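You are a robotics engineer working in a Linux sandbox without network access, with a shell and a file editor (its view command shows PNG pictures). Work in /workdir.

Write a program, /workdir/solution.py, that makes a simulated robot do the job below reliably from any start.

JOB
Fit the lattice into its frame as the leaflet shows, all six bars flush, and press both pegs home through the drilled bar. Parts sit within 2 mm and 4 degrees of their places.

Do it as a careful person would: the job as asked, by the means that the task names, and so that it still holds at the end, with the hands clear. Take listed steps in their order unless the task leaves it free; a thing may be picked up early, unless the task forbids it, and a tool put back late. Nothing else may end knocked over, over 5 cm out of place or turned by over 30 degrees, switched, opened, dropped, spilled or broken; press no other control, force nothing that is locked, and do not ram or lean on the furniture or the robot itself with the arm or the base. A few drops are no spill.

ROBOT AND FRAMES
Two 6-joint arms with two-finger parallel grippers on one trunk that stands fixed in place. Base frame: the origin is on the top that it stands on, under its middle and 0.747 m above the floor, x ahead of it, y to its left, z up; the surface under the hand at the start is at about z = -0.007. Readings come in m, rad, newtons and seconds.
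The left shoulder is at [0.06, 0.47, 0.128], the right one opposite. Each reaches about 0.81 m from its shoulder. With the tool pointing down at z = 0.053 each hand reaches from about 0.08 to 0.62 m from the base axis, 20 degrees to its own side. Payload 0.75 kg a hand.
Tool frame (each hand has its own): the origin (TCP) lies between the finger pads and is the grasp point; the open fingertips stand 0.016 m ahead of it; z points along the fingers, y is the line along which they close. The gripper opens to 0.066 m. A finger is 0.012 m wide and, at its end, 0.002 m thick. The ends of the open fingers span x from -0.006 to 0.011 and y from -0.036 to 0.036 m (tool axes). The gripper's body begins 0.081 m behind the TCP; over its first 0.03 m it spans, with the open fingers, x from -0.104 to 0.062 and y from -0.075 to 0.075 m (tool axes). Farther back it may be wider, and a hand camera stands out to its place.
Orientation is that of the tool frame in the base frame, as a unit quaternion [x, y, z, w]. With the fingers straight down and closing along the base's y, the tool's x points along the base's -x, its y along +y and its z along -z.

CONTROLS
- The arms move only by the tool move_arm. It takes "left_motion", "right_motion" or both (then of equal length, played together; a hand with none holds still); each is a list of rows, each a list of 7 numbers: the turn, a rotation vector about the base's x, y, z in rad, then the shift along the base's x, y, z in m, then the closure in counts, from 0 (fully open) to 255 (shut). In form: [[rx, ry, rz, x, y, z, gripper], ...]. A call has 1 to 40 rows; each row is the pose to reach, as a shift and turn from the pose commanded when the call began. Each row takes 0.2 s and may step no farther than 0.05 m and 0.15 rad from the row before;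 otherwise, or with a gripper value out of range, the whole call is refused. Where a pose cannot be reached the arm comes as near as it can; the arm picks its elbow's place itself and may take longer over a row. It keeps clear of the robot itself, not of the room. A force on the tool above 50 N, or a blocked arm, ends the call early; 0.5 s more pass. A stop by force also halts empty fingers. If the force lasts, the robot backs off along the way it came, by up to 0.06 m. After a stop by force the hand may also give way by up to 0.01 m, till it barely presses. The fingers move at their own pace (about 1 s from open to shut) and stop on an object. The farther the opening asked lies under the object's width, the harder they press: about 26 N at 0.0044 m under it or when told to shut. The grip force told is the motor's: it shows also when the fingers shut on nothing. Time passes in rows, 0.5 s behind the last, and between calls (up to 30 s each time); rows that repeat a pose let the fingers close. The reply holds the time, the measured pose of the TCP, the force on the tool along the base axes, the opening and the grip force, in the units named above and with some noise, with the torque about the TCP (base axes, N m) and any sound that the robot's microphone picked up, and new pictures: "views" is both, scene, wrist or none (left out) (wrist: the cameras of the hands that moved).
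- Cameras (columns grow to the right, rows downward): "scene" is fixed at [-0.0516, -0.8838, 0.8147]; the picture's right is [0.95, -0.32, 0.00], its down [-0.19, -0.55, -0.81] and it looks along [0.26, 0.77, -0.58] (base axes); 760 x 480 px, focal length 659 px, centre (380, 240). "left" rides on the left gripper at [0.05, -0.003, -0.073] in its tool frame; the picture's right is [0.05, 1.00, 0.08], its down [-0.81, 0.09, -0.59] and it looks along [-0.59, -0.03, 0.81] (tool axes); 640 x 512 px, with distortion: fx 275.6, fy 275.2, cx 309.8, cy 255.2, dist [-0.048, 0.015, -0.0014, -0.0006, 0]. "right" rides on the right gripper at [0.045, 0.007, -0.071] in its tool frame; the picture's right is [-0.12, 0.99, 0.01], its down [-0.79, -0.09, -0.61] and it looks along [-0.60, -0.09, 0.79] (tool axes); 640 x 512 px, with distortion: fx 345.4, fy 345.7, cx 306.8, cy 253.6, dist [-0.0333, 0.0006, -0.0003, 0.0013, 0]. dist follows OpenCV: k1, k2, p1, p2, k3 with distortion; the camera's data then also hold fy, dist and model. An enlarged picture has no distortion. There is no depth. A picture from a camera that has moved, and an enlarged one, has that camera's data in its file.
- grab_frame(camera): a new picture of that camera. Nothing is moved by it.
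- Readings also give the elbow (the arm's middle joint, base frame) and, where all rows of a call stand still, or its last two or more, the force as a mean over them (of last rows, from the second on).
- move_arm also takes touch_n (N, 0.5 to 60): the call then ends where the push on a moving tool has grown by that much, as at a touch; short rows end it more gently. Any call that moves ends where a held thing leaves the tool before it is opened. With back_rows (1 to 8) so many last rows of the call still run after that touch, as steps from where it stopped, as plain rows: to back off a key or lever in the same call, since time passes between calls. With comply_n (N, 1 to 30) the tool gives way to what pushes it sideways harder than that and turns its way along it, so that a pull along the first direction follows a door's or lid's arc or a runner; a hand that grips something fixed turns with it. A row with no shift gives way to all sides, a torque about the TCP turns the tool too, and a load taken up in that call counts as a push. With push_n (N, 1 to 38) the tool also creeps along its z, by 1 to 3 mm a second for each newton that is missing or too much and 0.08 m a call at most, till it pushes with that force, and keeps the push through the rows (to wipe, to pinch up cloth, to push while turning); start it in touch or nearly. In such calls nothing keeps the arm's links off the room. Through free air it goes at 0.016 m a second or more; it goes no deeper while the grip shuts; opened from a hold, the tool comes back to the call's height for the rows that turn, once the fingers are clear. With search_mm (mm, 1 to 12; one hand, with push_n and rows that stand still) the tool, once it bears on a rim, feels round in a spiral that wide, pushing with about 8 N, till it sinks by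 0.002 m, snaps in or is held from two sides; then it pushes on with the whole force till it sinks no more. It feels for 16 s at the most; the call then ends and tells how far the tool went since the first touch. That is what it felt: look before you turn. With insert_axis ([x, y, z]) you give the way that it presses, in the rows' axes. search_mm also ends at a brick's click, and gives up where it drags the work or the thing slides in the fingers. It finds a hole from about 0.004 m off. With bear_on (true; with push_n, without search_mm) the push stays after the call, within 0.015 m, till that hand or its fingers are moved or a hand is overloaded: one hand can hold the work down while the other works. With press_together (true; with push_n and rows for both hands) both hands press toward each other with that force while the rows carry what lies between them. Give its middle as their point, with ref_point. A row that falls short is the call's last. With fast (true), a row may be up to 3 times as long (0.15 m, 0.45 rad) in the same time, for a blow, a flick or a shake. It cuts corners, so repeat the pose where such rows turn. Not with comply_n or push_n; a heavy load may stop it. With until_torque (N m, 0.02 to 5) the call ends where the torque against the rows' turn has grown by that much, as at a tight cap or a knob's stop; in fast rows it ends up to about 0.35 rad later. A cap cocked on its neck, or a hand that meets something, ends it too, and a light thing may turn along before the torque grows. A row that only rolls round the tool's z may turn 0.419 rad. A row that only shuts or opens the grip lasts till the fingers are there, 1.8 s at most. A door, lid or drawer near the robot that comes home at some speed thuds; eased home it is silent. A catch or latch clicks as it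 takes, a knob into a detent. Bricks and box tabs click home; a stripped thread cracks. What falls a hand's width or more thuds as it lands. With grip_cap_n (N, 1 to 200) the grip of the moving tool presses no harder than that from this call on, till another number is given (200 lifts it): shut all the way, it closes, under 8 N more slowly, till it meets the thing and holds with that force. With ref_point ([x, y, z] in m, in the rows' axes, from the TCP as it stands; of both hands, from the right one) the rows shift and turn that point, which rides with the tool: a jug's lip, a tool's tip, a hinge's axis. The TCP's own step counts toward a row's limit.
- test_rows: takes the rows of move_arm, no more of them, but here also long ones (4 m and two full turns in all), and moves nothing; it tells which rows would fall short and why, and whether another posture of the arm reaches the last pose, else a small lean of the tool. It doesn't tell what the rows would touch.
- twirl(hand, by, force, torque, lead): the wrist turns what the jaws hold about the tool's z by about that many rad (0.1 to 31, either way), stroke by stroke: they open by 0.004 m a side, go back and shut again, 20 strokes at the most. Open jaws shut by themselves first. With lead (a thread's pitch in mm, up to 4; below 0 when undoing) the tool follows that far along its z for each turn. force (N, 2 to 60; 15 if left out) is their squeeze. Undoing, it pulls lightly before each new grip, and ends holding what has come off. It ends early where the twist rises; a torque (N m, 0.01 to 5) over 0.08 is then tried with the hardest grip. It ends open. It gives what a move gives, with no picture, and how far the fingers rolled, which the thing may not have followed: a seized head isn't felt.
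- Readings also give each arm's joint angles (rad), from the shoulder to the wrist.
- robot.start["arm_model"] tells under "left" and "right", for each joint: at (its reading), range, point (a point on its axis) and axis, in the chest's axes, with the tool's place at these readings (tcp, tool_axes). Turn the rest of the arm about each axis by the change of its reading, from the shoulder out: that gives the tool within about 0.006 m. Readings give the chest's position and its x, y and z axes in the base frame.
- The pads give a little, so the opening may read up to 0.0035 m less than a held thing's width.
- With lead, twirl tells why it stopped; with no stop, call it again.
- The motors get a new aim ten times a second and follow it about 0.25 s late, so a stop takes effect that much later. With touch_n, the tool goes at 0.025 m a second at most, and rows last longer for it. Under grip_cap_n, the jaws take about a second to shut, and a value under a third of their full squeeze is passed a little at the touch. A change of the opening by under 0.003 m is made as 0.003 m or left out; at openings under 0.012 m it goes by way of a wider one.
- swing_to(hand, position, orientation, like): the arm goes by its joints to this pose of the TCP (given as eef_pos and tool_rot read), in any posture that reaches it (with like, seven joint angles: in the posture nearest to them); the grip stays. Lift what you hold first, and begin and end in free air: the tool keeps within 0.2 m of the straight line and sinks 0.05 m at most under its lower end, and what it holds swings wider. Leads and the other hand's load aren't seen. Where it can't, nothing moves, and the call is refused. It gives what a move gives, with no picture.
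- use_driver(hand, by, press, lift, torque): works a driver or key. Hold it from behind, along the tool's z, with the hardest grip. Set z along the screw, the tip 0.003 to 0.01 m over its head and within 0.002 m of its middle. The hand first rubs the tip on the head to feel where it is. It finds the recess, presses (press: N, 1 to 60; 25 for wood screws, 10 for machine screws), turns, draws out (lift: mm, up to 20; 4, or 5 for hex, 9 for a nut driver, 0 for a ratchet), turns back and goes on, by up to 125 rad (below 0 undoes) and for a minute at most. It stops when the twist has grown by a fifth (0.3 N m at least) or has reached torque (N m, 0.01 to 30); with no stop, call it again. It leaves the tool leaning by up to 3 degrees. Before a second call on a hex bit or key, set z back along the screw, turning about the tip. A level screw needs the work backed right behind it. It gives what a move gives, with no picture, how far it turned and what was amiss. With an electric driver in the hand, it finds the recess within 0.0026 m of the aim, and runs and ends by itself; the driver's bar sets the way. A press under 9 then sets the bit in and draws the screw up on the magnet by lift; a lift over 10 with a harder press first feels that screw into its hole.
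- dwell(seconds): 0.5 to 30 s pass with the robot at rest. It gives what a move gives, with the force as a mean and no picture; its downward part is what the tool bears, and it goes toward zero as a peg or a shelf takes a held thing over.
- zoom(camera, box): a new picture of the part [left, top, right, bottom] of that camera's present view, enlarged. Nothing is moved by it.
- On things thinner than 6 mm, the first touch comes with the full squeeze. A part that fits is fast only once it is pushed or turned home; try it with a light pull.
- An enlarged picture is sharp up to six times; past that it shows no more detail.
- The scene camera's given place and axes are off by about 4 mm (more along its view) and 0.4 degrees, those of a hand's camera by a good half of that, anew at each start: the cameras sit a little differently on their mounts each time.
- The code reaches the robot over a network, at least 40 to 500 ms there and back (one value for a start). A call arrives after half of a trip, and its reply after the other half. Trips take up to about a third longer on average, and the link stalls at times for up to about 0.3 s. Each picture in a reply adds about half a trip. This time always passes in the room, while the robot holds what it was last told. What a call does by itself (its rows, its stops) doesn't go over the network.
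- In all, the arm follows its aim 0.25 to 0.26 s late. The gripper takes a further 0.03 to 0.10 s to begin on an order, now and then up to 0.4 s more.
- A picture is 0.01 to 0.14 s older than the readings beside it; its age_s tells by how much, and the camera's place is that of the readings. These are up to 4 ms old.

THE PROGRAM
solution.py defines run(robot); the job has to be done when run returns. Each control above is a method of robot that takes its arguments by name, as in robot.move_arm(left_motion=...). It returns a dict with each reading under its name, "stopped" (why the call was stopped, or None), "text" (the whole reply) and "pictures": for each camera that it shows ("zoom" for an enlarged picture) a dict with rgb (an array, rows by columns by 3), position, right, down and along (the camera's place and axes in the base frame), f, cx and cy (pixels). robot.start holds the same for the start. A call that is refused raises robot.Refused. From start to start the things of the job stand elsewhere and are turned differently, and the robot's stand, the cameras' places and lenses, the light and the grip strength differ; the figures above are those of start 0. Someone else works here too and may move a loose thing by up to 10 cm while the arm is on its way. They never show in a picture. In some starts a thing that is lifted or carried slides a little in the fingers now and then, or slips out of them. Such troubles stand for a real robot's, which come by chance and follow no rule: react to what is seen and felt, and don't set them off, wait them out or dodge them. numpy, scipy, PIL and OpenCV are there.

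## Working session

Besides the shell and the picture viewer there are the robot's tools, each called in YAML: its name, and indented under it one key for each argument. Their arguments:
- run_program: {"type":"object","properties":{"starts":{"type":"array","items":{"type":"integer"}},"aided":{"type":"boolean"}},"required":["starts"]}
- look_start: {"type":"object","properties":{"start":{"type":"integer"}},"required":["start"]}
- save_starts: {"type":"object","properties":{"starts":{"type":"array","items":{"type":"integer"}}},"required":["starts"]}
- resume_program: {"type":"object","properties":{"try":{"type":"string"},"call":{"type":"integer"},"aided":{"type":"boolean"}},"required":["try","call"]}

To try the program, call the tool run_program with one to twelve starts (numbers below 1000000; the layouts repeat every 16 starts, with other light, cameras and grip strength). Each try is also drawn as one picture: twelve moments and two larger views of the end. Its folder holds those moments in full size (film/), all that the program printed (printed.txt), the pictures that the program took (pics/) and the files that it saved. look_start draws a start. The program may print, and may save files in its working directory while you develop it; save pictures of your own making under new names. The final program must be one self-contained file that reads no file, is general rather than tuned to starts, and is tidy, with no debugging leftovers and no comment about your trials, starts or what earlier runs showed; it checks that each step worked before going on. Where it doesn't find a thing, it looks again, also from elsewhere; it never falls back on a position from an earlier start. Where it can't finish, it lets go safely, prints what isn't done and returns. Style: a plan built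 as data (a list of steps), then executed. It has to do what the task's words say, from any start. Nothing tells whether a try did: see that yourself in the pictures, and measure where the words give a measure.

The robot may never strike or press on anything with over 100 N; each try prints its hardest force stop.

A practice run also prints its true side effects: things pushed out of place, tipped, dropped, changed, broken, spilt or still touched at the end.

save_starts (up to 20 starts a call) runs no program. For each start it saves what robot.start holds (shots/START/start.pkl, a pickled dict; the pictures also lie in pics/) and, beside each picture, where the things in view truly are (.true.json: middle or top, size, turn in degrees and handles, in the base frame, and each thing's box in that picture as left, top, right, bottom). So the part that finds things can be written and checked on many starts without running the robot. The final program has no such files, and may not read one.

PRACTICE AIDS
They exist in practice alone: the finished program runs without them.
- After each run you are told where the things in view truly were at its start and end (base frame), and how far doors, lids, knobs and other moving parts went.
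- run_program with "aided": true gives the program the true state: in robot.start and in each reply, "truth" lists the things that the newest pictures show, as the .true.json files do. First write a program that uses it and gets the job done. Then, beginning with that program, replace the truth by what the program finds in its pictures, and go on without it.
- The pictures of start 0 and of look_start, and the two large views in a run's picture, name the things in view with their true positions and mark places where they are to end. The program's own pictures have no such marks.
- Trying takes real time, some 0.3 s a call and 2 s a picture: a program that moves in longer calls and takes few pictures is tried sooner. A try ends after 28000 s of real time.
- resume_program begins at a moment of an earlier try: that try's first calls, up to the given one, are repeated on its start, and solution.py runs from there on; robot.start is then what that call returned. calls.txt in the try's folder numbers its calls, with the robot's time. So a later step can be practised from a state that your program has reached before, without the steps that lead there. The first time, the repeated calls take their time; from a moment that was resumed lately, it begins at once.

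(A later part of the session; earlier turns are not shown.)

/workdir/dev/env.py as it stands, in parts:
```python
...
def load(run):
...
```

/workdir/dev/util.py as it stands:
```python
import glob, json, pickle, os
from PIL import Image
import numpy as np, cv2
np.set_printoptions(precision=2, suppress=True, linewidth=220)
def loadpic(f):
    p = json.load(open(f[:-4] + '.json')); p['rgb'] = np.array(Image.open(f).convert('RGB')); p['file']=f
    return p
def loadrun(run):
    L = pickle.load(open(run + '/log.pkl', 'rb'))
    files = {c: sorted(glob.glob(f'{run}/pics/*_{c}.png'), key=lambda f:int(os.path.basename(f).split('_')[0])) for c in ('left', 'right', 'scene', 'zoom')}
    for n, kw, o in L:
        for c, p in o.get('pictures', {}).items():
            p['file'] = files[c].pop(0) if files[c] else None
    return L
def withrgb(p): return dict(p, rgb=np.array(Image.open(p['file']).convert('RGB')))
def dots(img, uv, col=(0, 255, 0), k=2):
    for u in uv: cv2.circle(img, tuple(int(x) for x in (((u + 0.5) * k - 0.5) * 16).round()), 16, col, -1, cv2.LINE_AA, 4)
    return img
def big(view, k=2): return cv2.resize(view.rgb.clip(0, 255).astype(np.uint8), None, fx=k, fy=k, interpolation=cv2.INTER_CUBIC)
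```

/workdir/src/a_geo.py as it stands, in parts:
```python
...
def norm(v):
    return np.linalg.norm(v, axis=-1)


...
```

```bash
cd /workdir && sed -n 275,310p src/e_job.py; cat src/d_bench.py
```

```text
        self.bench.loose.append(Part(kind, spot))
        return spot

    def fetch_bar(self, kind, T, goal):
        """Picks an upright bar and carries it over its goal. Gives the goal, turned as the bar is."""
        cost, arm, hold, T, goal = self.plan_bar(T, goal)
        if cost > 5:
            cost, arm, hold, T, goal = self.plan_bar(self.pass_on(kind, T, goal, cost), goal)
        say('plan', kind, arm.name, round(cost, 2), np.degrees(np.arcsin(hold[0, 2])).round(), np.degrees([yaw_of(T), yaw_of(goal)]))
        if cost == np.inf:
            raise Trouble(f'the {NAMES[kind]} is out of reach')
        T, hold = self.pick_bar(arm, kind, T, hold)
        arm.go(*[S @ hold for S in self.bar_route(T, goal)], step=0.02, look=True)
        return goal

    def effort(self, arm, T):
        return arm.strain(T) + self.crowding(arm, T)

    def meeting_place(self, grips):
        """Where two hands best hold a bar together. grips are their (arm, hold) pairs."""
        options = []
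        for x, y, yaw, roll in itertools.product((0.21, 0.25, 0.29), (-0.06, 0, 0.06), (55, 90, 125), (-55, -35, 35, 55)):
            T = flat(x, y, 0.15, grips[0][0].sign * np.radians(yaw)) @ pose(turn([np.radians(roll), 0, 0]))
            if all((T @ hold)[2, 2] < -0.3 for _, hold in grips):
                options.append((sum(self.effort(arm, T @ hold @ flat(0, 0, -back))
                                    for arm, hold in grips for back in (0, 0.09)), T))
        cost, T = min(options, key=lambda option: option[0])
        say('meet', round(cost, 2), T[:3, 3], np.degrees(Rotation.from_matrix(T[:3, :3]).as_euler('xyz')))
        if cost == np.inf:
            raise Trouble('the hands cannot meet')
        return T

    def take_over(self, taker, kind, T, hold):
        """Takes the bar that the other hand holds at T."""
        giver, shape = self.load.arm, self.bench.shapes[kind]
        self.out, taker.jaws = [giver, taker], 0.045


# ---------------------------------------------------------------- what is where

# How far a pose may be off: along, across and up in m, then roll, pitch and yaw in rad.
ON_TABLE = (0.005, 0.004, 0.003, 0.005, 0.005, 0.03)
PROPPED = (0.005, 0.004, 0.006, 0.01, 0.06, 0.03)
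ANYHOW = (0.02, 0.02, 0.02, 0.06, 0.06, 0.06)
LINES = {'pale': (-1, 0, 1), 'brown': (-1, 1), 'drilled': (0,), 'peg': (-1, 1)}
Part = namedtuple('Part', 'kind pose')
Place = namedtuple('Place', 'kind line')


class Assembly:
    """Shapes that move as one: (shape, pose within the whole) pairs."""

    def __init__(self, members):
        self.members = members

    def edges(self, T, view):
        return [np.concatenate(x) for x in zip(*[shape.edges(T @ at, view) for shape, at in self.members])]

    def hides(self, T, view, points):
        return np.any([shape.hides(T @ at, view, points) for shape, at in self.members], axis=0)


def spot_frame(view):
    """The frame in a picture from an uncalibrated camera: its fit, and the side that it seems to have."""
    chart = Chart([view], 0.017, (-0.02, -0.38), (0.58, 0.42))
    shapes = [make_shape('frame', side) for side in np.arange(0.19, 0.285, 0.01)]
    found = sorted(((*chart.matches(shape, 1, span=90)[0], shape) for shape in shapes), key=lambda match: -match[0])
    return max(((fit(shape, T, [view], ANYHOW, reach=0.008), 2 * shape.half[0]) for _, T, shape in found[:3]),
               key=lambda pair: pair[0].support)


class Bench:
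    """The frame (its x axis through the two holes), the places filled so far, and the loose parts."""

    def __init__(self, frame, side, views):
        self.side, self.height = side, HEIGHT * side
        self.shapes = {kind: make_shape(kind, side) for kind in NAMES}
        self.filled, self.loose, self.block, self.vacated, self.examined = [], [], [], [], []
        floors = [[x * side, 0, (HEIGHT / 2 - UPPER_CUT) * side] for x in (-HOLE_AT, HOLE_AT)]
        ways = [frame, frame @ flat(0, 0, 0, np.pi / 2)]
        holes = [sum(darkness(views, p, PEG_RADIUS * side, (self.shapes['frame'], T)) for p in apply(T, floors))
                 for T in ways]
        say('holes', np.round(holes, 2))
        if abs(holes[0] - holes[1]) < 0.2:
            raise Trouble("the frame's holes are not seen")
        self.frame, self.origin = ways[np.argmax(holes)], frame[:3, 3]
        self.frame_redness = {arm: redness(self.shapes['frame'], frame, [view for view in views if view.arm is arm])
                              for arm in {view.arm for view in views}}

    def seat(self, place):
        """Where the part of a place belongs, within the frame."""
        if place.kind == 'peg':
            return flat(place.line * HOLE_AT * self.side, 0, (PEG_LENGTH - HEIGHT) / 2 * self.side)
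        return flat(0, 0, 0, np.pi / 2 * (place.kind == 'pale')) @ flat(0, place.line * SPACING * self.side, 0)

    def goal(self, place):
        return self.frame @ self.seat(place)

    def open_places(self, kind):
        return [Place(kind, line) for line in LINES[kind] if (kind, line) not in self.filled]

    def count(self, kind):
        return sum(place.kind == kind for place in self.filled)

    def stock(self, kind):
        """The loose parts of a kind, upright or toppled."""
        parts = [part for part in self.loose if kind in part.kind]
        if not parts:
            raise Trouble(f'no loose {NAMES[kind]} is seen')
        return parts

    def take(self, T):
        """Strikes the part at T off the loose ones."""
        part = min(self.loose, key=lambda part: norm(gap(part.pose, T)[:3]))
        self.loose = [other for other in self.loose if other is not part]
        self.vacated += [T] * (part.kind != 'peg')

    def free_spots(self):
        """Where bars have lain and there is still room for one, with the fingers."""
        def room(T):
            line = np.linspace(*self.ends(T), 20)
            return min((np.abs(apply(inv(S), line)) - shape.half)[:, :2].max(1).min() for shape, S in things)

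        things = [(self.shapes['frame'], self.frame)] + self.block + [(self.shapes[p.kind], p.pose) for p in self.loose]
        return [T for T in self.vacated if room(T) > 0.018]

    def ends(self, T):
        return apply(T, np.outer((-0.5, 0.5), [self.side, 0, 0]))

    def proud(self, T):
        """How far the two ends of a bar at T stand above the frame."""
        return apply(inv(self.frame), self.ends(T))[:, 2]

    def is_propped(self, T):
        return self.proud(T).max() > 0.007

    def is_flush(self, place, view):
        found = fit(self.shapes[place.kind], self.goal(place), [view], (0.002, 0.0003, 0.005, 0.002, 0.05, 0.002),
                    [(self.panel(), self.frame)])
        say('CHECK', found, self.goal(place))
        return found.support > 0.55 and self.proud(found.pose).max() < 0.002

    def confirm(self, place, view):
        """Notes a place as filled, if the view shows its bar flush. Tells whether it does."""
        self.filled.append(place)
        with contextlib.suppress(Trouble):
            self.follow_frame(view)
            if self.is_flush(place, view):
                return True
        self.filled.pop()
        return False

    def peg_top(self, place, view):
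        """The top of the peg that stands in a hole. It may stand high, and lean."""
        shape, home = self.shapes['peg'], self.goal(place)
        top, toward = shape.half * [0, 0, 1], unit((view.pose[:3, 3] - home[:3, 3]) * [1, 1, 0])
        guesses = [raised(about(apply(home, -top), lean * toward) @ home, rise)
                   for rise in np.linspace(0, 0.016, 5) for lean in (0, -0.07, 0.07, -0.14, 0.14)]
        found = max((fit(shape, T, [view], (0.0005, 0.0005, 0.002, 0.03, 0.03, 0.001), [(self.panel(), self.frame)],
                         reach=0.002, tinted=False) for T in guesses), key=lambda f: f.support * f.count ** 0.3)
        say('peg', found, home)
        return apply(found.pose if found.support > 0.65 else raised(home, 0.01), top)

    def gapes(self, place, view):
        """Whether a peg's hole shows black and empty."""
        mouth = apply(self.frame, [place.line * HOLE_AT * self.side, 0, self.height / 2])
        say('dark', round(darkness([view], mouth, HOLE_RADIUS * self.side), 2))
        return darkness([view], mouth, HOLE_RADIUS * self.side) > 0.77

    def panel(self):
        bars = [(self.shapes[p.kind], self.seat(p)) for p in self.filled if p.kind != 'peg']
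        return Assembly([(self.shapes['frame'], np.eye(4))] + bars)

    def surroundings(self, T):
        """What may cover a part that lies at T."""
        near = [p for p in self.loose if p.kind != 'peg' and 0.015 < norm(gap(p.pose, T)[:3]) < self.side]
        return [(self.panel(), self.frame)] + self.block + [(self.shapes[p.kind], p.pose) for p in near]

    def follow_frame(self, view, held=()):
        """Measures the frame anew, as it slides a little whenever something is pressed into it."""
        panel = self.panel()
        found = fit(panel, self.frame, [view], (0.004, 0.004, 0.003, 0.004, 0.004, 0.02),
                    [(panel, self.frame), *held], reach=0.008)
        say('frame', found, self.frame)
        if merit(found) < 0.62:
            raise Trouble('the frame is not where it was')
        self.frame = found.pose

    def find_frame(self, chart, views):
        """Looks for the frame all over the table, in case it has been moved."""
        (_, T), = chart.matches(self.shapes['frame'], 1, span=90)
        T = flat(*T[:3, 3], yaw_of(self.frame) + wrap(yaw_of(T) - yaw_of(self.frame), np.pi / 2))
        found = max((fit(self.panel(), guess, self.best_views(self.shapes['frame'], guess, views), ON_TABLE,
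                         [(self.panel(), guess)], reach=0.008) for guess in (self.frame, T)), key=merit)
        say('refound', found, self.frame)
        if merit(found) < 0.6:
            raise Trouble('the frame is not seen')
        self.frame = flat(*found.pose[:3, 3], yaw_of(found.pose))

    def best_views(self, shape, T, views):
        def remoteness(view):
            return norm(view.pose[:3, 3] - T[:3, 3]) - view.shows(view.project(apply(T, shape.rim[0]))).mean()
        return sorted(views, key=remoteness)[:2]

    def runs_along(self, T, lines):
        """Whether a bar at T is the same as one at any of these poses."""
        return any((np.abs(apply(inv(S), self.ends(T)))[:, :2] < (self.side, 0.012)).all() for S in lines)

    def search(self, shape, chart, views, count, spread=ON_TABLE, span=180):
        """The likeliest places of a loose thing of this shape, as (rating, pose) pairs."""
        rails = [flat(0, 0, 0, n * np.pi / 2) @ flat(0, (1 - RAIL) / 2 * self.side, 0) for n in range(4)]
        built = [self.frame @ at for at in rails + [at for _, at in self.panel().members[1:]]]
        rough = []
        for score, T in chart.matches(shape, 20, span):
            inside = np.abs(apply(inv(self.frame), T[:3, 3])).max() < self.side / 2
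            if score < 0.45 or inside and (spread is ON_TABLE or self.runs_along(T, built)):
                continue
            pair = self.best_views(shape, T, views)
            found, used = max(((fit(shape, T, used, spread), used)
                               for used in ([pair[:1], pair[1:]] if spread is ON_TABLE else [pair])),
                              key=lambda option: merit(option[0]))
            rough.append((score + found.support / 2, score, found.pose, used))
        rough.sort(key=lambda match: -match[0])
        fine = [(score, fit_along(shape, T, used, spread)) for _, score, T, used in rough[:count]]
        return sorted(((score + found.support / 2, found.pose) for score, found in fine), key=lambda match: -match[0])

    def sort_of(self, T, views):
        """Tells the bars apart: by their colour against the frame's, and by their holes."""
        shape = self.shapes['brown']
        view = self.best_views(shape, T, views)[0]
        if redness(shape, T, [view]) < self.frame_redness[view.arm] + 0.08:
            return 'pale'
        holes = sum(max(darkness(views, apply(T, [x * self.side + shift, 0, self.height / 2]), HOLE_RADIUS * self.side)
                        for shift in np.linspace(-0.006, 0.006, 7)) for x in (-HOLE_AT, HOLE_AT))
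        say('holes', round(holes, 2))
        return 'drilled' if holes > 0.45 else 'brown'

    def chart(self, views, height):
        """The whole table, charted at this height above it."""
        return Chart(views, self.frame[2, 3] - self.height / 2 + height, (-0.1, -0.72), (0.7, 0.78))

    def take_stock(self, views):
        """Finds the frame and the loose parts in pictures of the whole table."""
        def candidates(state, lift):
            shape = self.shapes[state + kinds[0]]
            found = self.search(shape, self.chart(views, 2 * shape.half[2] + lift * self.height), views,
                                len(self.missing(kinds)) + 3, PROPPED if lift else ON_TABLE, 360 if state else 180)
            return [(rating, state, T) for rating, T in found]

        chart = self.chart(views, self.height)
        self.find_frame(chart, views)
        self.loose, self.block = [], []
        for kinds in (BARS[:1], BARS[1:]):
            if self.missing(kinds):
                self.note_bars(kinds, candidates('', 0), views, 1.1)
        for kinds in (BARS[:1], BARS[1:]):
            if self.missing(kinds):
                ways = itertools.product(('', TOPPLED), (0, 0.5, 1))
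                self.note_bars(kinds, [found for way in ways for found in candidates(*way)], views, 1.02)
        self.find_pegs(chart, views)

    def missing(self, kinds):
        """One entry for each bar of these kinds that is neither fitted nor found."""
        return [kind for kind in kinds
                for _ in range(len(self.open_places(kind)) - sum(kind in part.kind for part in self.loose))]

    def note_bars(self, kinds, candidates, views, least):
        """Notes the best rated of the candidates as the missing bars of these kinds."""
        for rating, state, T in sorted(candidates, key=lambda candidate: -candidate[0]):
            missing = self.missing(kinds)
            if not missing or rating < least - 0.15 or self.runs_along(T, [part.pose for part in self.loose]):
                continue
            say('candidate', state + kinds[0], round(rating, 2), T[:3, 3], round(yaw_of(T), 2), self.proud(T) * 1e3)
            known = [part.kind for part in self.examined if norm(gap(part.pose, T)[:3]) < 0.02]
            kind = known[-1] if known else self.sort_of(T, views)
            if kind in kinds and rating > least:
                kind = kind if kind in missing else missing[0]
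                seated = [place for place in self.open_places(kind)
                          if norm(gap(self.goal(place), T)[:3]) < 0.003 and self.proud(T).max() < 0.002]
                self.filled += seated
                self.loose += [] if seated else [Part(state + kind, T)]

    def find_pegs(self, chart, views):
        """Notes the block and its pegs. Only a slanting view tells a peg from an empty hole."""
        block, options = self.shapes['block'], []
        slots = [flat(x * self.side, 0, (PEG_FOOT + PEG_LENGTH / 2 - BLOCK[2] / 2) * self.side) for x in (-PEG_AT, PEG_AT)]
        for rating, T in self.search(block, chart, views, 3):
            support = np.zeros(2)
            for view in views:
                if 0.5 < unit(view.pose[:3, 3] - T[:3, 3])[2] < 0.92:
                    seen = fit(block, T, [view], ON_TABLE).pose
                    support = np.maximum(support, [self.fit_peg(seen @ slot, view, seen).support for slot in slots])
            options.append((rating + support.max() / 2, T, support))
            say('candidate', 'block', round(rating, 2), T[:3, 3], support)
        if options:
            _, T, support = max(options, key=lambda option: option[0])
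            self.block = [(block, T)]
            self.loose += [Part('peg', T @ slot) for slot, seen in zip(slots, support) if seen > 0.65]

    def fit_peg(self, T, view, block, reach=0.001, tinted=True):
        return fit(self.shapes['peg'], T, [view], [0.0005] * 3 + [0.01] * 3, [(self.shapes['block'], block)], reach, tinted)

    def move_block(self, T):
        """Notes a new pose of the block, with its pegs. Gives the motion."""
        (shape, old), = self.block
        motion = T @ inv(old)
        self.block = [(shape, T)]
        self.loose = [Part('peg', motion @ part.pose) if part.kind == 'peg' else part for part in self.loose]
        return motion
```

```bash
cd /workdir && cat src/b_vis.py; cat dev/log.py dev/wrap.py dev/ed.py; ls dev
```

```text
# ---------------------------------------------------------------- seeing

LIGHT = np.array([0.3, 0.35, 0.35])
RED = np.array([1.0, -0.4, -0.6])
WARM = LIGHT + 2 * RED


class View:
    """A picture with its camera model."""

    def __init__(self, picture):
        self.rgb = np.asarray(picture['rgb'])[..., :3].astype(np.float32)
        axes = np.column_stack([picture['right'], picture['down'], picture['along']])
        self.pose = pose(Rotation.from_matrix(axes).as_matrix(), picture['position'])
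        self.focal = np.array([picture['f'], picture.get('fy', picture['f'])])
        self.centre = np.array([picture['cx'], picture['cy']]) - 0.5
        self.dist = np.asarray(picture.get('dist', np.zeros(5)), float)
        self.size = np.array(self.rgb.shape[1::-1])
        self.arm = self.joints = None
        soft = cv2.GaussianBlur(self.rgb, (0, 0), 1.0)
        top = soft.max(2)
        black = (top < 0.36 * np.percentile(top, 75)) & (top - soft.min(2) < 8 + 0.25 * top)
        black = cv2.morphologyEx(black.astype(np.uint8), cv2.MORPH_OPEN, np.ones((7, 7)))
        self.robot_mask = black.astype(np.float32)

    def mask(self, corners, covered):
        """Notes whether the robot covers what lies within these corners."""
        outline = np.linspace(corners, np.roll(corners, -1, 0), 8, axis=1).reshape(-1, 3)
        cv2.fillPoly(self.robot_mask, [self.project(outline).astype(np.int32)], int(covered))

    def project(self, points):
        local = apply(inv(self.pose), points)
        depth = np.maximum(local[..., 2], 1e-3)
        x, y = local[..., 0] / depth, local[..., 1] / depth
        k1, k2, p1, p2, k3 = self.dist
        r = np.minimum(x * x + y * y, 3.0)
        near = r < 3.0
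        u = x * k + near * (2 * p1 * x * y + p2 * (r + 2 * x * x))
        v = y * k + near * (2 * p2 * x * y + p1 * (r + 2 * y * y))
        return np.stack([u, v], -1) * self.focal + self.centre

    def sample(self, uv, image=None):
        image = self.rgb if image is None else image
        where = uv.reshape(len(uv), -1, 2).astype(np.float32)
        values = cv2.remap(image, where, None, cv2.INTER_LINEAR, borderMode=cv2.BORDER_REPLICATE)
        return values.reshape(uv.shape[:-1] + image.shape[2:])

    def shows(self, uv):
        """Which pixels lie in the picture and are not covered by the robot."""
        return ((uv > 2) & (uv < self.size - 3)).all(-1) & (self.sample(uv, self.robot_mask) < 0.3)


class Timber:
    """A box with box-shaped cuts and round holes. Its top stands out from its surroundings by the tint."""

    def __init__(self, size, cuts, holes, tint):
        self.half, self.tint = np.array(size) / 2, tint
        cuts = np.clip(np.reshape(cuts, (-1, 2, 3)), -self.half, self.half)
        ticks = [np.unique(np.r_[-h, h, cuts[..., a].ravel()].round(9)) for a, h in enumerate(self.half)]
        middles = np.stack(np.meshgrid(*[(t[1:] + t[:-1]) / 2 for t in ticks], indexing='ij'), -1)
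        solid = np.ones(middles.shape[:3], bool)
        for low, high in cuts:
            solid &= ~((middles > low) & (middles < high)).all(-1)
        self.boxes = np.array([[[ticks[a][cell[a] + e] for a in range(3)] for e in (0, 1)]
                               for cell in np.argwhere(solid)])
        self.tops = self.boxes[self.boxes[:, 1, 2] > self.half[2] - 1e-6]
        rows, axis = [], np.eye(3)
        for a, b, c in ((0, 1, 2), (1, 2, 0), (2, 0, 1)):
            cells = np.pad(solid, 1).transpose(a, b, c)
            for i, j, k in np.ndindex(len(ticks[a]) - 1, len(ticks[b]), len(ticks[c])):
                around = cells[i + 1, j:j + 2, k:k + 2]
                if around.sum() != 1:
                    continue
                out_b, out_c = 1 - 2 * np.argwhere(around)[0]
                low, high = ticks[a][i:i + 2]
                count = max(14 if a == 1 and abs(ticks[0][k]) == ticks[0][-1] else 1, round((high - low) / 0.003))
                for s in low + (np.arange(count) + 0.5) * (high - low) / count:
                    point = s * axis[a] + ticks[b][j] * axis[b] + ticks[c][k] * axis[c]
                    rows.append([point, axis[a], out_b * axis[b], out_c * axis[c]])
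        for (x, radius), angle in itertools.product(holes, np.arange(14) * np.pi / 7):
            outward, along, up = turn([0, 0, angle])
            rows.append([radius * outward + [x, 0, self.half[2]], along, up, -outward])
        self.rim = np.array(rows).transpose(1, 0, 2)

    def hides(self, T, view, points):
        """Which of the points this piece covers in the view."""
        points = apply(inv(T), points)
        ray = apply(inv(T), view.pose[:3, 3]) - points
        scale = norm(ray)[:, None] / np.where(np.abs(ray) < 1e-9, 1e-9, ray)
        enter, leave = 0.0003, norm(ray)[:, None]
        for a in range(3):
            t0, t1 = [(self.boxes[None, :, e, a] - points[:, a, None]) * scale[:, a, None] for e in (0, 1)]
            enter, leave = np.maximum(enter, np.minimum(t0, t1)), np.minimum(leave, np.maximum(t0, t1))
        return (leave > enter).any(1)

    def edges(self, T, view):
        """Edge points that face the camera, each with its direction, its inner side and its tint."""
        points, along, one, two = self.rim @ T[:3, :3].T
        points = points + T[:3, 3]
        ray = unit(view.pose[:3, 3] - points)
        a, b = (ray * one).sum(1), (ray * two).sum(1)
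        swap = (b + 2 * (two[:, 2] > 0.7) * (b > 0) > a + 2 * (one[:, 2] > 0.7) * (a > 0))[:, None]
        face, inward = np.where(swap, two, one), -np.where(swap, one, two)
        top = face[:, 2] > 0.7
        keep = (np.maximum(a, b) > 0.12) & (inward[:, 2] < 0.7) & ~self.hides(T, view, points)
        return points[keep], along[keep], inward[keep], np.outer(top[keep], self.tint)


class Dowel:
    """A dark cylinder along its z axis."""

    def __init__(self, radius, length):
        self.half = np.array([radius, radius, length / 2])

    def edges(self, T, view):
        radius, _, half = self.half
        eye = apply(inv(T), view.pose[:3, 3])
        rows = [[[0, s * radius, z], [0, 0, 1], [0, -s, 0]]
                for s in (-1, 1) for z in np.linspace(-0.85, 0.85, 14) * half]
        for end, a in itertools.product((-1, 1), np.linspace(-1, 1, 7)):
            x, y = np.cos(a) * np.sign(half - end * eye[2]), np.sin(a)
            rows.append([[radius * x, radius * y, end * (half - 0.0004)], [-y, x, 0], [0, 0, -end]])
        facing = T @ flat(0, 0, 0, np.arctan2(eye[1], eye[0]))
        points, along, inward = np.array(rows).transpose(1, 0, 2) @ facing[:3, :3].T
        return points + T[:3, 3], along, inward, np.tile(-LIGHT, (len(points), 1))


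def make_shape(kind, side):
    """The model of one kind of part, for a frame of this side."""
    top, half = HEIGHT / 2, NOTCH / 2
    lines = (-SPACING, 0, SPACING)
    from_above = [[(x - half, -1, top - UPPER_CUT), (x + half, 1, 1)] for x in lines]
    from_below = [[(x - half, -1, -1), (x + half, 1, LOWER_CUT - top)] for x in lines]
    laps = [[(x - LAP, -1, -1), (x + LAP, 1, LOWER_CUT - top)] for x in (-0.5, 0.5)]
    if kind == 'peg':
        return Dowel(PEG_RADIUS * side, PEG_LENGTH * side)
    if kind == 'frame':
        window = [[(RAIL - 0.5, RAIL - 0.5, -1), (0.5 - RAIL, 0.5 - RAIL, 1)]]
        size, cuts = (1, 1, HEIGHT), window + from_above + np.array(from_above)[..., [1, 0, 2]].tolist()
    elif kind == 'block':
        size, cuts = BLOCK, []
    else:
        size, cuts = (1, WIDTH, HEIGHT), laps + (from_above if 'pale' in kind else from_below)
    if kind.startswith(TOPPLED):
        size, cuts = [np.array(x)[..., [0, 2, 1]] for x in (size, cuts)]
    holes = [(x, HOLE_RADIUS) for x in (-HOLE_AT, HOLE_AT) if kind == 'drilled']
    tint = LIGHT if kind == 'frame' or 'pale' in kind else WARM
    return Timber(*[np.array(x) * side for x in (size, cuts, holes)], tint)


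Fit = namedtuple('Fit', 'pose support count cov')


def edge_hits(view, uv, tangent, normal, tint, reach):
    """The three strongest colour steps across each edge point: offsets in pixels, and strengths."""
    step = 0.5 if reach < 8 else 1.0
    s = np.arange(-np.ceil(reach) - 2, np.ceil(reach) + 2.01, step)
    line = uv[:, None] + s[:, None] * normal[:, None]
    profile = view.sample(line[:, :, None] + np.linspace(-1, 1, 5)[:, None] * tangent[:, None, None]).mean(2)
    x = np.arange(-2, 2.01, step)
    kernel = x * np.exp(-x * x)
    slope = cv2.filter2D(profile, -1, kernel[None] / (kernel @ x), borderType=cv2.BORDER_REPLICATE)
    size = np.sqrt((slope * slope).mean(2) + 2 * slope.var(2))
    fitting = ((slope / (profile + 12) * tint[:, None]).sum(2) >= 0) & view.shows(line + 2 * normal[:, None])
    a, b, c = size[:, :-2], size[:, 1:-1], size[:, 2:]
    peaks = np.where((b > a) & (b >= c) & (b > 2.5) & (np.abs(s[1:-1]) <= reach) & fitting[:, 1:-1], b, 0)
    offsets = s[1:-1] + step * 0.5 * (a - c) / np.minimum(a - 2 * b + c, -1e-6)
    best = np.argsort(-peaks, 1)[:, :3]
    strength = np.take_along_axis(peaks, best, 1)
    strength *= strength > 0.25 * strength[:, :1]
    return np.where(strength > 0, np.take_along_axis(offsets, best, 1), 0), strength


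def edge_evidence(shape, T, view, others, reach, tinted):
    """For each edge point in view: its motion with the pose, nearby hits, and its search range."""
    points, along, inward, tint = shape.edges(T, view)
    uv = view.project(points)
    keep = ((uv > 2) & (uv < view.size - 3)).all(1)
    for other, place in others:
        keep &= ~other.hides(place, view, points + 0.0004 * (unit(view.pose[:3, 3] - points) - inward) - [0, 0, 0.0008])
    if keep.sum() < 3:
        return None
    points, along, inward, tint, uv = [x[keep] for x in (points, along, inward, tint, uv)]
    tangent = view.project(points + 0.0009 * along) - uv
    normal = unit(tangent[:, ::-1] * [1, -1])
    normal *= np.sign(((view.project(points + 0.001 * inward) - uv) * normal).sum(1) + 1e-9)[:, None]
    motion = np.stack([((view.project(points + 1e-5 * e) - uv) * normal).sum(1) / 1e-5 for e in np.eye(3)], 1)
    ranges = np.maximum(reach * norm(motion), 1.8)
    offsets, strength = edge_hits(view, uv, tangent, normal, tint * tinted, np.percentile(ranges, 80))
    motion = np.c_[motion, np.cross(points - T[:3, 3], motion)]
    return motion, offsets, strength / (strength + 6), ranges, view.shows(uv + 2 * normal)


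def fit(shape, T, views, spread, others=(), reach=0.004, tinted=True):
    """Lays the shape's edges onto the pictures' edges.

    spread is how far the pose may be off, in the shape's own axes; others are the (shape, pose)
    pairs that may cover it. The support is the share of its visible edge points that were found.
    """
    first, axes = T, np.kron(np.eye(2), T[:3, :3])
    prior = axes @ np.diag(np.asarray(spread, float) ** -2) @ axes.T
    for width in [w for w in (0.008, 0.008, 0.006, 0.004, 0.003, 0.002, 0.001, 0.001) if w <= reach]:
        evidence = [e for e in (edge_evidence(shape, T, view, others, width, tinted) for view in views) if e]
        if not evidence:
            return Fit(T, 0.0, 0, np.linalg.inv(prior))
        motion, offsets, trust, ranges, shown = [np.concatenate(x) for x in zip(*evidence)]
        step, pull, index = np.zeros(6), prior @ gap(first, T), np.arange(len(motion))
        for share in (0.6, 0.5, 0.4, 0.3, 0.3, 0.3):
            sigma = share * ranges
            likely = trust * np.exp(-0.5 * ((offsets - (motion @ step)[:, None]) / sigma[:, None]) ** 2)
            weight = likely.max(1) / (2 * sigma) ** 2
            information = motion.T @ (motion * weight[:, None]) + prior
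            step = np.linalg.solve(information, motion.T @ (weight * offsets[index, likely.argmax(1)]) + pull)
        T = nudged(T, step)
    found = likely.max(1) > 0.1
    return Fit(T, found.sum() / max((shown | found).sum(), 8), found.sum(), np.linalg.inv(information))


def merit(found):
    return found.support * min(1, found.count / 30)


def fit_along(shape, T, views, spread, others=()):
    """The best of several fits along the shape's length, where its long edges give no hold."""
    T = fit(shape, T, views, spread, others, reach=0.006).pose
    return max((fit(shape, T @ flat(x, 0, 0), views, spread, others, reach=0.003)
                for x in 0.005 * np.array([0, -1, 1, -2, 2, -3, 3, -4, 4, -5, 5])), key=merit)


def darkness(views, point, radius, cover=None):
    """How much darker a spot on a level face is than the wood round it: near 1 for a hole."""
    ring = np.array([[np.cos(a), np.sin(a), 0] for a in np.arange(8) * np.pi / 4]) * radius
    values = []
    for view in views:
        uv = view.project(point + np.array([0.4 * ring, 1.6 * ring]))
        steep = unit(view.pose[:3, 3] - point)[2] > 0.75
        if steep and view.shows(uv[1]).all() and not (cover and cover[0].hides(cover[1], view, point[None])[0]):
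            inner, outer = np.median(view.sample(uv)[..., 0], axis=1)
            values.append(1 - inner / max(inner, outer, 1))
    return np.mean(values) if values else 0.0


def redness(shape, T, views):
    """How red the top of a piece of timber is."""
    points = shape.tops.mean(1) * [1, 1, 0] + [0, 0, shape.half[2]]
    pixels = [(view, view.project(apply(T, points))) for view in views]
    colours = np.concatenate([view.sample(uv)[view.shows(uv)] for view, uv in pixels])
    return np.median(np.log(colours + 12) @ RED) if len(colours) else 0.0


class Chart:
    """Pictures laid onto a level plane, as if seen from straight above."""
    CELL = 0.002

    def __init__(self, views, z, low, high):
        self.z, self.low, self.layers = z, low, []
        x, y = [np.arange(a, b, self.CELL) for a, b in zip(low, high)]
        grid = np.stack(np.broadcast_arrays(x[None], y[:, None], z), -1)
        for view in views:
            uv = view.project(grid)
            shown = cv2.erode(view.shows(uv).astype(np.uint8), np.ones((5, 5)))
            weight = shown * unit(view.pose[:3, 3] - grid)[..., 2] ** 8
            self.layers.append((cv2.GaussianBlur(np.log(view.sample(uv) + 12), (0, 0), 0.9), weight))

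    def inflow(self, tint):
        """Summed over a patch, this tells how steadily the tint grows across the patch's outline."""
        total = 0
        for colour, weight in self.layers:
            dy, dx = np.gradient(colour @ tint)
            size = np.hypot(dx, dy) + 0.04
            total = total - weight * (np.gradient(dx / size, axis=1) + np.gradient(dy / size, axis=0))
        return (total / (0.02 + sum(weight for _, weight in self.layers))).astype(np.float32)

    def matches(self, shape, count, span=180):
        """The (score, pose) pairs where the outline of the shape's top fits best."""
        r = int(norm(shape.half[:2]) / self.CELL) + 2
        stencil = np.zeros((8 * r + 1, 8 * r + 1), np.float32)
        for (x0, y0, _), (x1, y1, _) in np.round(shape.tops / self.CELL * 4 + 4 * r + 0.5).astype(int):
            stencil[y0:y1, x0:x1] = 1
        outline = sum(np.abs(np.diff(stencil, axis=a)).sum() for a in (0, 1)) / 4
        stencil, inflow = cv2.blur(stencil, (5, 5)) / outline, self.inflow(shape.tint)
        best, yaws = np.full_like(inflow, -1), np.zeros_like(inflow)
        for degrees in range(-span // 2, span // 2, 2):
            warp = cv2.getRotationMatrix2D((4 * r, 4 * r), -degrees, 0.25) - [0, 0, 3 * r]
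            kernel = cv2.warpAffine(stencil, warp, (2 * r + 1, 2 * r + 1))
            score = cv2.filter2D(inflow, -1, kernel, borderType=cv2.BORDER_CONSTANT)
            yaws[score > best] = np.radians(degrees)
            best = np.maximum(best, score)
        rows, columns = np.indices(best.shape) * self.CELL
        places, found = columns + self.low[0] + 1j * (rows + self.low[1]), []
        for _ in range(count):
            j = np.unravel_index(best.argmax(), best.shape)
            found.append((best[j], flat(places[j].real, places[j].imag, self.z - shape.half[2], yaws[j])))
            away = (places - places[j]) * np.exp(-1j * yaws[j])
            best[(np.abs(away.real) < shape.half[0]) & (np.abs(away.imag) < 1.5 * shape.half[1])] = -1
        return found
import pickle, numpy as np
class Logged:
    def __init__(self, robot):
        self._r = robot; self.start = robot.start; self.Refused = robot.Refused
        self.log = [('start', {}, self._strip(robot.start))]
    def _strip(self, r):
        o = {k: v for k, v in r.items() if k != 'pictures'}
        o['pictures'] = {c: {k: v for k, v in p.items() if k != 'rgb'} for c, p in r.get('pictures', {}).items()}
        return o
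    def note(self, tag, **kw):
        self.log.append(('note', dict(tag=tag, **kw), {}))
    def save(self):
        pickle.dump(self.log, open('log.pkl', 'wb'))
    def __getattr__(self, name):
        f = getattr(self._r, name)
        def g(**kw):
            try:
                r = f(**kw)
            except self.Refused as e:
                self.log.append((name, kw, {'refused': str(e)})); raise
            self.log.append((name, kw, self._strip(r)))
            return r
        return g

import traceback
_LOG = None
def say(tag, *a):
    if _LOG is not None:
        _LOG.note(tag, args=[tuple(x) if isinstance(x, tuple) else str(x) if isinstance(x, Exception) else x for x in a])
    f = lambda x: np.array2string(np.asarray(x, float), precision=2 if np.abs(x).max() < 2 else 1, suppress_small=True, max_line_width=200, separator=',').replace(' ', '') if isinstance(x, np.ndarray) and x.size else str(x)
    if a and isinstance(a[0], Fit):
        d = gap(inv(a[1]) @ a[0].pose, np.eye(4)) * 1e3
        s = '%.2f/%d %s' % (a[0].support, a[0].count, f(d.round(1)))
    elif tag == 'side': s = str(a[0])
    else: s = ' '.join(f(x) for x in a)
    line = '%d %s %s' % (sum(n != 'note' for n, _, _ in _LOG.log) - 1 if _LOG else 0, tag, s)
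    if _LOG is None: print(line)
    else: open('trace.txt', 'a').write(line + '\n')
_run = run
def run(robot):
    global _LOG
    _LOG = Logged(robot)
    try:
        _run(_LOG)
    except Exception:
        print(traceback.format_exc()[-300:])
    finally:
        _LOG.save()
def sub(f,a,b):
    s=open(f).read(); assert s.count(a)==1,(f,a,s.count(a)); open(f,'w').write(s.replace(a,b))
def cut(f,a,b,new):
    s=open(f).read(); i=s.index(a); j=s.index(b,i) if b else len(s); open(f,'w').write(s[:i]+new+s[j:])
A,B,C,D,J=['/workdir/src/'+x for x in ('a_geo.py','b_vis.py','c_arm.py','d_bench.py','e_job.py')]
an1.py
an10.py
an2.py
an3.py
an4.py
an5.py
an6.py
an7.py
an8.py
an9.py
arm.py
build.sh
cal1.py
cal2.py
cal3.py
cal4.py
calls.py
crops.py
ed.py
env.py
exp1.py
exp2.py
exp3.py
exp4.py
exp5.py
exp6.py
exp7.py
expc.py
find.py
fr.pkl
fr.py
fr2.py
fr3.py
kin.py
lay.py
log.py
mont.py
seat.py
show.py
src_016
src_018
src_020
sum.py
t1.py
t10.py
t11.py
t12.py
t13.py
t14.py
t15.py
t16.py
t17.py
t18.py
t19.py
t2.py
t20.py
t3.py
t4.py
t5.py
t6.py
t7.py
t8.py
t9.py
truth.py
util.py
vis.py
wrap.py
```

```bash
cd /workdir && grep -h -E "^[0-9]+ (in|sunk|eased|dark) " runs/020_start1*/trace.txt runs/021*/trace.txt | cut -c1-90 | head -90; cat dev/exp7.py | head -50
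```

```text
158 in [-1.,-0.2,-10.] [-1.7,4.2,2.8]
159 sunk [-0.5,-1.2,-15.1] [-0.2,-1.3,11.7]
160 eased 0.309215045715126 [0.4,-0.2,-6.6]
161 eased 0.515438766111707 [0.3,-0.1,-6.9]
162 eased 1.92404631982168 [0.,0.8,-5.]
163 eased 5.6235103829277415 [-0.4,0.7,-5.]
168 dark 0.48
193 in [0.3,-0.8,-9.4] [1.6,-0.6,3.4]
194 sunk [0.5,-1.1,-14.6] [0.,-0.6,13.9]
195 eased 1.8234112909729077 [-0.3,0.5,-5.1]
196 eased 2.5282131855009475 [0.5,0.1,-4.6]
200 dark 0.47
171 in [-0.3,-1.,-10.8] [0.9,0.,2.9]
172 sunk [-0.1,-1.,-21.5] [1.2,-5.5,8.4]
173 eased 1.509599825925077 [0.9,-2.2,-5.]
174 eased 1.509599825925077 [1.1,-3.2,-3.9]
175 eased 1.509599825925077 [-0.1,1.2,-6.]
176 eased 4.0147389712040775 [0.7,-0.7,-4.7]
181 dark 0.12
202 in [0.5,-0.3,-8.6] [0.,-1.5,3.5]
203 sunk [1.2,-1.1,-19.7] [-0.4,-1.3,9.1]
204 eased 1.6986517664276928 [-2.6,3.7,-4.5]
205 eased 1.9997330771543957 [-1.6,0.4,-6.4]
206 eased 2.386274885225635 [-1.8,0.8,-5.1]
210 dark 0.22
142 in [1.,-0.8,-8.] [0.1,-1.5,4.8]
143 sunk [1.2,-1.5,-17.] [-3.8,8.6,10.2]
144 eased 0.3775021798083072 [-1.5,4.1,-6.7]
145 eased 0.7748280214596153 [0.1,0.4,-6.2]
146 eased 0.7750921643189228 [1.8,-3.6,-7.]
147 eased 0.44736313299026215 [1.,-3.8,-8.2]
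152 dark 0.31
178 in [0.9,-0.8,-9.6] [-0.2,-0.3,2.8]
179 sunk [1.2,-1.1,-18.1] [0.1,1.7,10.1]
180 eased 0.7755755426754312 [-2.3,2.5,-5.3]
181 eased 1.1690956493118336 [-1.7,1.9,-6.7]
182 eased 2.6405956260704393 [0.5,0.1,-6.6]
186 dark 0.55
158 in [-1.5,2.3,-13.4] [-3.4,9.7,1.3]
159 sunk [-0.4,-0.6,-15.9] [-0.6,0.8,11.1]
160 eased 3.7086833434573623 [-1.7,1.5,-3.8]
165 dark 0.41
188 dark 0.44
211 dark 0.43
235 dark 0.45
258 dark 0.43
139 in [0.1,0.2,-11.3] [-1.,1.9,1.2]
140 sunk [0.3,-0.2,-17.8] [-1.6,5.6,8.7]
141 eased -0.89948365119852 [4.2,-8.7,-5.]
142 eased 1.2937184146996055 [-0.8,1.9,-4.8]
143 eased 2.4964719021738895 [-0.4,0.4,-6.2]
148 dark 0.47
173 in [-0.1,0.3,-10.5] [0.3,-0.6,2.5]
174 sunk [0.1,-0.4,-16.8] [0.4,-1.3,10.1]
175 eased 0.6099612907374801 [0.7,-0.2,-6.5]
176 eased 0.9097674680782468 [-0.5,-2.8,-6.9]
177 eased 1.1094768616050614 [0.2,-1.,-6.8]
178 eased 2.8022037137055404 [-0.2,-0.6,-7.]
182 dark 0.44
def run(robot):
    import re
    job=Job(robot); arm=job.arms[0]
    arm.go(pose(hand_turn(-1),[0.2,0.28,0.15]))
    first=True
    for bearing in (-1.0,-1.45):
      for lean in (-10,0,10,20,30):
        line=[]
        for twist in (0,30,60,90,120,150,-60,-90,-120):
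            ds=np.arange(0.24,0.105,-0.01)
            P=[pose(hand_turn(bearing+np.radians(twist),np.radians(lean)),[0.06+d*np.cos(bearing),0.47+d*np.sin(bearing),0.046]) for d in ds]
            r=robot.test_rows(left_motion=[np.roll(gap(T,arm.command),3).tolist()+[170.] for T in P])
            say('T',bearing,lean,twist,{k:v for k,v in r.items()} if first else r['text']); first=False
```

```bash
cd /workdir && python3 dev/calls.py runs/021_start18 154 166 | cut -c1-130; cat dev/calls.py; cat dev/truth.py; grep -h -E "^[0-9]+ pressed .*(True|False)" runs/019*/trace.txt runs/020*/trace.txt | cut -d' ' -f3- | tr '\n' ';' | cut -c1-2500
```

```text
154 l 5 [  2.7   4.4 -19.9] 255 -> [282.7 -95.2  71. ] [-1.0, 0.8, 2.0] 0.0064 [''] {"left joints allow a turn about the tool's z 
155 l 3 [ 1.1  0.9 -2.8] 255 -> [284.5 -95.   68.8] [-0.3, 1.5, 2.6] 0.0064 [] {"left joints allow a turn about the tool's z of": 
156 l 3 [-1.3  0.2 -2.7] 255 -> [283.9 -94.2  66.7] [1.0, -1.0, 2.7] 0.0064 [] {"left joints allow a turn about the tool's z of": 
157 l 2 [ 0.  -0.2 -2.2] 255 -> [284.1 -94.4  63.2] [-0.8, 2.9, 2.4] 0.0064 [] {"left joints allow a turn about the tool's z of": 
158 l 11 [ -0.2  -0.2 -12.6] 255 -> [282.5 -92.6  48.3] [-3.4, 9.7, 1.3] 0.0067 [] {"left joints allow a turn about the tool's z o
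159 l 6 [ -1.1   3.5 -20.4] 255 -> [283.5 -95.   45.9] [-0.6, 0.8, 11.1] 0.0064 [] {"left joints allow a turn about the tool's z o
160 l 2 [ 2.7 -8.4 39.1] 255 -> [283.2 -95.4  49.6] [-1.7, 1.5, -3.8] 0.0064 [] {"left joints allow a turn about the tool's z of":
161 l 1 [ 0.1 -0.4  1.3] 255 -> [283.6 -96.1  50.5] [0.7, -2.6, -3.7] 0.0064 [] {"left joints allow a turn about the tool's z of":
162 l 2 [0. 0. 0.] 188 -> [283.5 -95.8  51.3] [0.3, 0.9, -3.6] 0.0174 [] {"left joints allow a turn about the tool's z of": '[3.14
163 l 5 [-2.1  2.2 41.4] 188 -> [282.7 -95.4  90.3] [0.8, -1.9, -3.5] 0.0174 [] {"left joints allow a turn about the tool's z of":
164 l 20 [-15.4 536.5 138.6] 188 -> [267.3 435.6 249. ] [0.2, -0.7, -4.9] 0.0174 [] {"left joints allow a turn about the tool's z 
165 r 15 [  35.7  371.2 -133.5] 255 -> [296.  -84.3 100.2] [-4.8, -9.8, -1.4] 0.0 [''] {"right joints allow a turn about the tool'
166 r 5 [ -5.6  -4.7 -28.4] 255 -> [293.4 -85.9  77.3] [1.6, 0.2, 2.8] 0.0 [''] {"right joints allow a turn about the tool's z of"
from util import *; import sys
Lg=[x for x in pickle.load(open(sys.argv[1]+'/log.pkl','rb')) if x[0]!='note']
for k in range(int(sys.argv[2]),min(len(Lg),int(sys.argv[3])+1)):
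    n,kw,o=Lg[k]; a='left' if 'left_motion' in kw else 'right'; r=kw.get(a+'_motion',[[0]*7])
    print(k,a[0],len(r),(np.array(r[-1][3:6])*1e3).round(1),round(r[-1][6]),'->',(np.array(o.get(a+'_eef_pos',[0]))*1e3).round(1),o.get(a+'_ft_force'),o.get(a+'_opening'),[os.path.basename(p.get('file') or '') for p in o.get('pictures',{}).values()],{x:str(y)[:200] for x,y in o.items() if y and not x.startswith(('left_','right_','chest','clock','text','pictures','truth'))} or '')
import sys,glob,pickle,numpy as np
for d in sorted(glob.glob(f'/workdir/runs/{sys.argv[1]}_start*'),key=lambda d:int(d.split('start')[1])):
    Lg=pickle.load(open(d+'/log.pkl','rb')); t=[o['truth'] for n,k,o in Lg if o.get('truth') and o.get('pictures')][-1]
    t=t if isinstance(t,list) else t['things']
    fr=[x for x in t if x['name']=='lattice frame']
    if fr: print(d.split('start')[1],[(round(np.hypot(*(np.array(x['centre'])-fr[0]['centre'])[:2])*1e3),round((x['centre'][2]-fr[0]['centre'][2])*1e3,1)) for x in t if x['name']=='dark peg'],end='; ')
[0.,0.,2.4] [2.2,2.,22.] True;[0.,0.,1.48] [0.5,-0.2,23.4] True;[0.,0.,1.5] [-2.2,-3.1,20.1] True;[0.,0.,1.24] [4.1,-7.9,25.] True;[0.,0.,2.9] [-0.2,-1.1,23.8] True;[0.,0.,2.8] [0.3,5.6,19.8] True;[0.,0.,2.5] [1.6,2.6,17.5] True;[0.,0.,0.5] [-0.3,1.7,15.2] True;[0.,0.,3.2] [-0.2,2.,24.3] True;[0.,0.,3.] [-0.4,0.1,23.4] True;[0.,0.,-3.4] [-0.3,-1.3,10.2] False;[0.,0.,0.56] [-0.1,1.2,14.8] True;[0.,0.,-0.56] [-0.9,2.5,14.9] True;[0.,0.,2.1] [-1.,-0.3,20.2] True;[0.,0.,2.6] [0.,-2.6,21.4] True;[0.,0.,3.1] [2.9,4.8,19.9] True;[0.,0.,2.8] [-0.2,0.7,28.3] True;[0.,0.,0.8] [2.,4.,14.] True;[0.,0.,2.2] [1.1,-1.4,17.4] True;[0.,0.,0.78] [0.1,0.,23.7] True;[0.,0.,1.15] [-1.3,2.6,22.5] True;[0.,0.,1.76] [2.5,3.7,22.3] True;[0.,0.,0.86] [0.3,0.6,18.7] True;[0.,0.,5.3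] [1.6,1.8,19.1] True;[0.,0.,5.4] [1.5,-2.7,21.5] True;[0.,0.,-0.79] [1.2,-0.8,21.7] True;[0.,0.,0.92] [1.5,-2.6,22.7] True;[0.,0.,0.39] [0.9,0.8,15.] True;[0.,0.,-0.23] [-0.1,-1.2,14.2] True;[0.,0.,1.01] [1.9,4.2,23.4] True;[0.,0.,0.74] [0.4,1.1,19.2] True;[0.,0.,2.3] [0.1,0.5,21.6] True;[0.,0.,0.47] [2.3,-4.2,19.4] True;[0.,0.,4.1] [-1.5,-1.3,20.4] True;[0.,0.,3.6] [-1.1,1.5,18.8] True;[0.,0.,4.3] [-4.1,-4.6,34.1] True;[0.,0.,4.8] [2.,-3.6,26.8] True;
```

```bash
cd /workdir && python3 - <<'E'
import pickle
Lg=[x for x in pickle.load(open('runs/021_start18/log.pkl','rb')) if x[0]!='note']
for k in (153,154,165):
    t=Lg[k][2].get('truth'); t=t if isinstance(t,list) else t['things']
    print(k,[x for x in t if x['name'] in('dark peg','lattice frame')])
print([k for k in range(155,165) if Lg[k][2].get('truth')])
for k in range(155,165):
    t=Lg[k][2].get('truth'); t=t if isinstance(t,list) else t['things']
    print(k,[(x['centre']) for x in t if x['name'] in('dark peg','lattice frame')])
E
```

```text
153 [{'name': 'lattice frame', 'centre': [0.253, 0.013, 0.008], 'size': [0.239, 0.239, 0.023], 'yaw': -71.0, 'tilt': 0, 'foot_top_z': [-0.004, 0.02]}, {'name': 'dark peg', 'centre': [0.289, -0.091, 0.061], 'size': [0.008, 0.008, 0.034], 'yaw': 179.0, 'tilt': 1, 'foot_top_z': [0.044, 0.078]}, {'name': 'dark peg', 'centre': [0.246, 0.364, 0.024], 'size': [0.008, 0.008, 0.034], 'yaw': -109.0, 'tilt': 0, 'foot_top_z': [0.006, 0.041]}]
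154 [{'name': 'lattice frame', 'centre': [0.253, 0.013, 0.008], 'size': [0.239, 0.239, 0.023], 'yaw': -71.0, 'tilt': 0, 'foot_top_z': [-0.004, 0.02]}, {'name': 'dark peg', 'centre': [0.288, -0.091, 0.046], 'size': [0.008, 0.008, 0.034], 'yaw': 180.0, 'tilt': 1, 'foot_top_z': [0.029, 0.064]}, {'name': 'dark peg', 'centre': [0.246, 0.364, 0.024], 'size': [0.008, 0.008, 0.034], 'yaw': -109.0, 'tilt': 0, 'foot_top_z': [0.006, 0.041]}]
165 [{'name': 'lattice frame', 'centre': [0.253, 0.013, 0.008], 'size': [0.239, 0.239, 0.023], 'yaw': -71.0, 'tilt': 0, 'foot_top_z': [-0.004, 0.02]}, {'name': 'dark peg', 'centre': [0.284, -0.087, 0.03], 'size': [0.008, 0.008, 0.034], 'yaw': -142.0, 'tilt': 31, 'foot_top_z': [0.013, 0.048]}, {'name': 'dark peg', 'centre': [0.246, 0.364, 0.024], 'size': [0.008, 0.008, 0.034], 'yaw': -109.0, 'tilt': 0, 'foot_top_z': [0.006, 0.041]}]
[155, 156, 157, 158, 159, 160, 161, 162, 163, 164]
155 [[0.253, 0.013, 0.008], [0.289, -0.091, 0.044], [0.246, 0.364, 0.024]]
156 [[0.253, 0.013, 0.008], [0.289, -0.09, 0.042], [0.246, 0.364, 0.024]]
157 [[0.253, 0.013, 0.008], [0.289, -0.09, 0.039], [0.246, 0.364, 0.024]]
158 [[0.252, 0.016, 0.008], [0.287, -0.088, 0.024], [0.246, 0.364, 0.024]]
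159 [[0.253, 0.013, 0.008], [0.288, -0.091, 0.022], [0.246, 0.364, 0.024]]
160 [[0.253, 0.013, 0.008], [0.288, -0.091, 0.025], [0.246, 0.364, 0.024]]
161 [[0.253, 0.013, 0.008], [0.288, -0.092, 0.026], [0.246, 0.364, 0.024]]
162 [[0.253, 0.013, 0.008], [0.284, -0.087, 0.03], [0.246, 0.364, 0.024]]
163 [[0.253, 0.013, 0.008], [0.284, -0.087, 0.03], [0.246, 0.364, 0.024]]
164 [[0.253, 0.013, 0.008], [0.284, -0.087, 0.03], [0.246, 0.364, 0.024]]
```

```bash
cd /workdir && cat > dev/pegs.py <<'E'
import sys,glob,pickle,numpy as np
def z(o):
    t=o.get('truth')
    if not t: return None
    t=t if isinstance(t,list) else t['things']
    fr=[x for x in t if x['name']=='lattice frame']; pg=[x for x in t if x['name']=='dark peg']
    return fr,pg
for run in sys.argv[1:]:
  for d in sorted(glob.glob(f'/workdir/runs/{run}_start*'),key=lambda d:int(d.split('start')[1])):
    Lg=pickle.load(open(d+'/log.pkl','rb'))
    for i,(n,k,o) in enumerate(Lg):
        if n=='note' and k['tag']=='sunk':
            out=[]; j=i-1
            while j<len(Lg):
                n2,k2,o2=Lg[j]; j+=1
                if n2=='note': continue
                a='left' if 'left_motion' in k2 else 'right'
                if not z(o2): break
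                fr,pg=z(o2)
                if not fr or not pg: break
                p=min(pg,key=lambda x:np.linalg.norm(np.array(x['centre'])-o2[a+'_eef_pos']))
                opened=o2[a+'_opening']>0.012
                out.append(('| ' if opened else '')+'%d(%d)%s'%(round((p['foot_top_z'][0]-fr[0]['foot_top_z'][0])*1e3),round(o2[a+'_ft_force'][2]),'S' if 'snap' in str(o2.get('heard')) else '')+(' t%d'%p['tilt'] if opened else ''))
                if opened: break
            print(run,d.split('start')[1],a[0],' '.join(out))
E
python3 dev/pegs.py 017 018 019 020 | paste - - | column -t -s$'\t'
```

```text
bash: column: command not found
```

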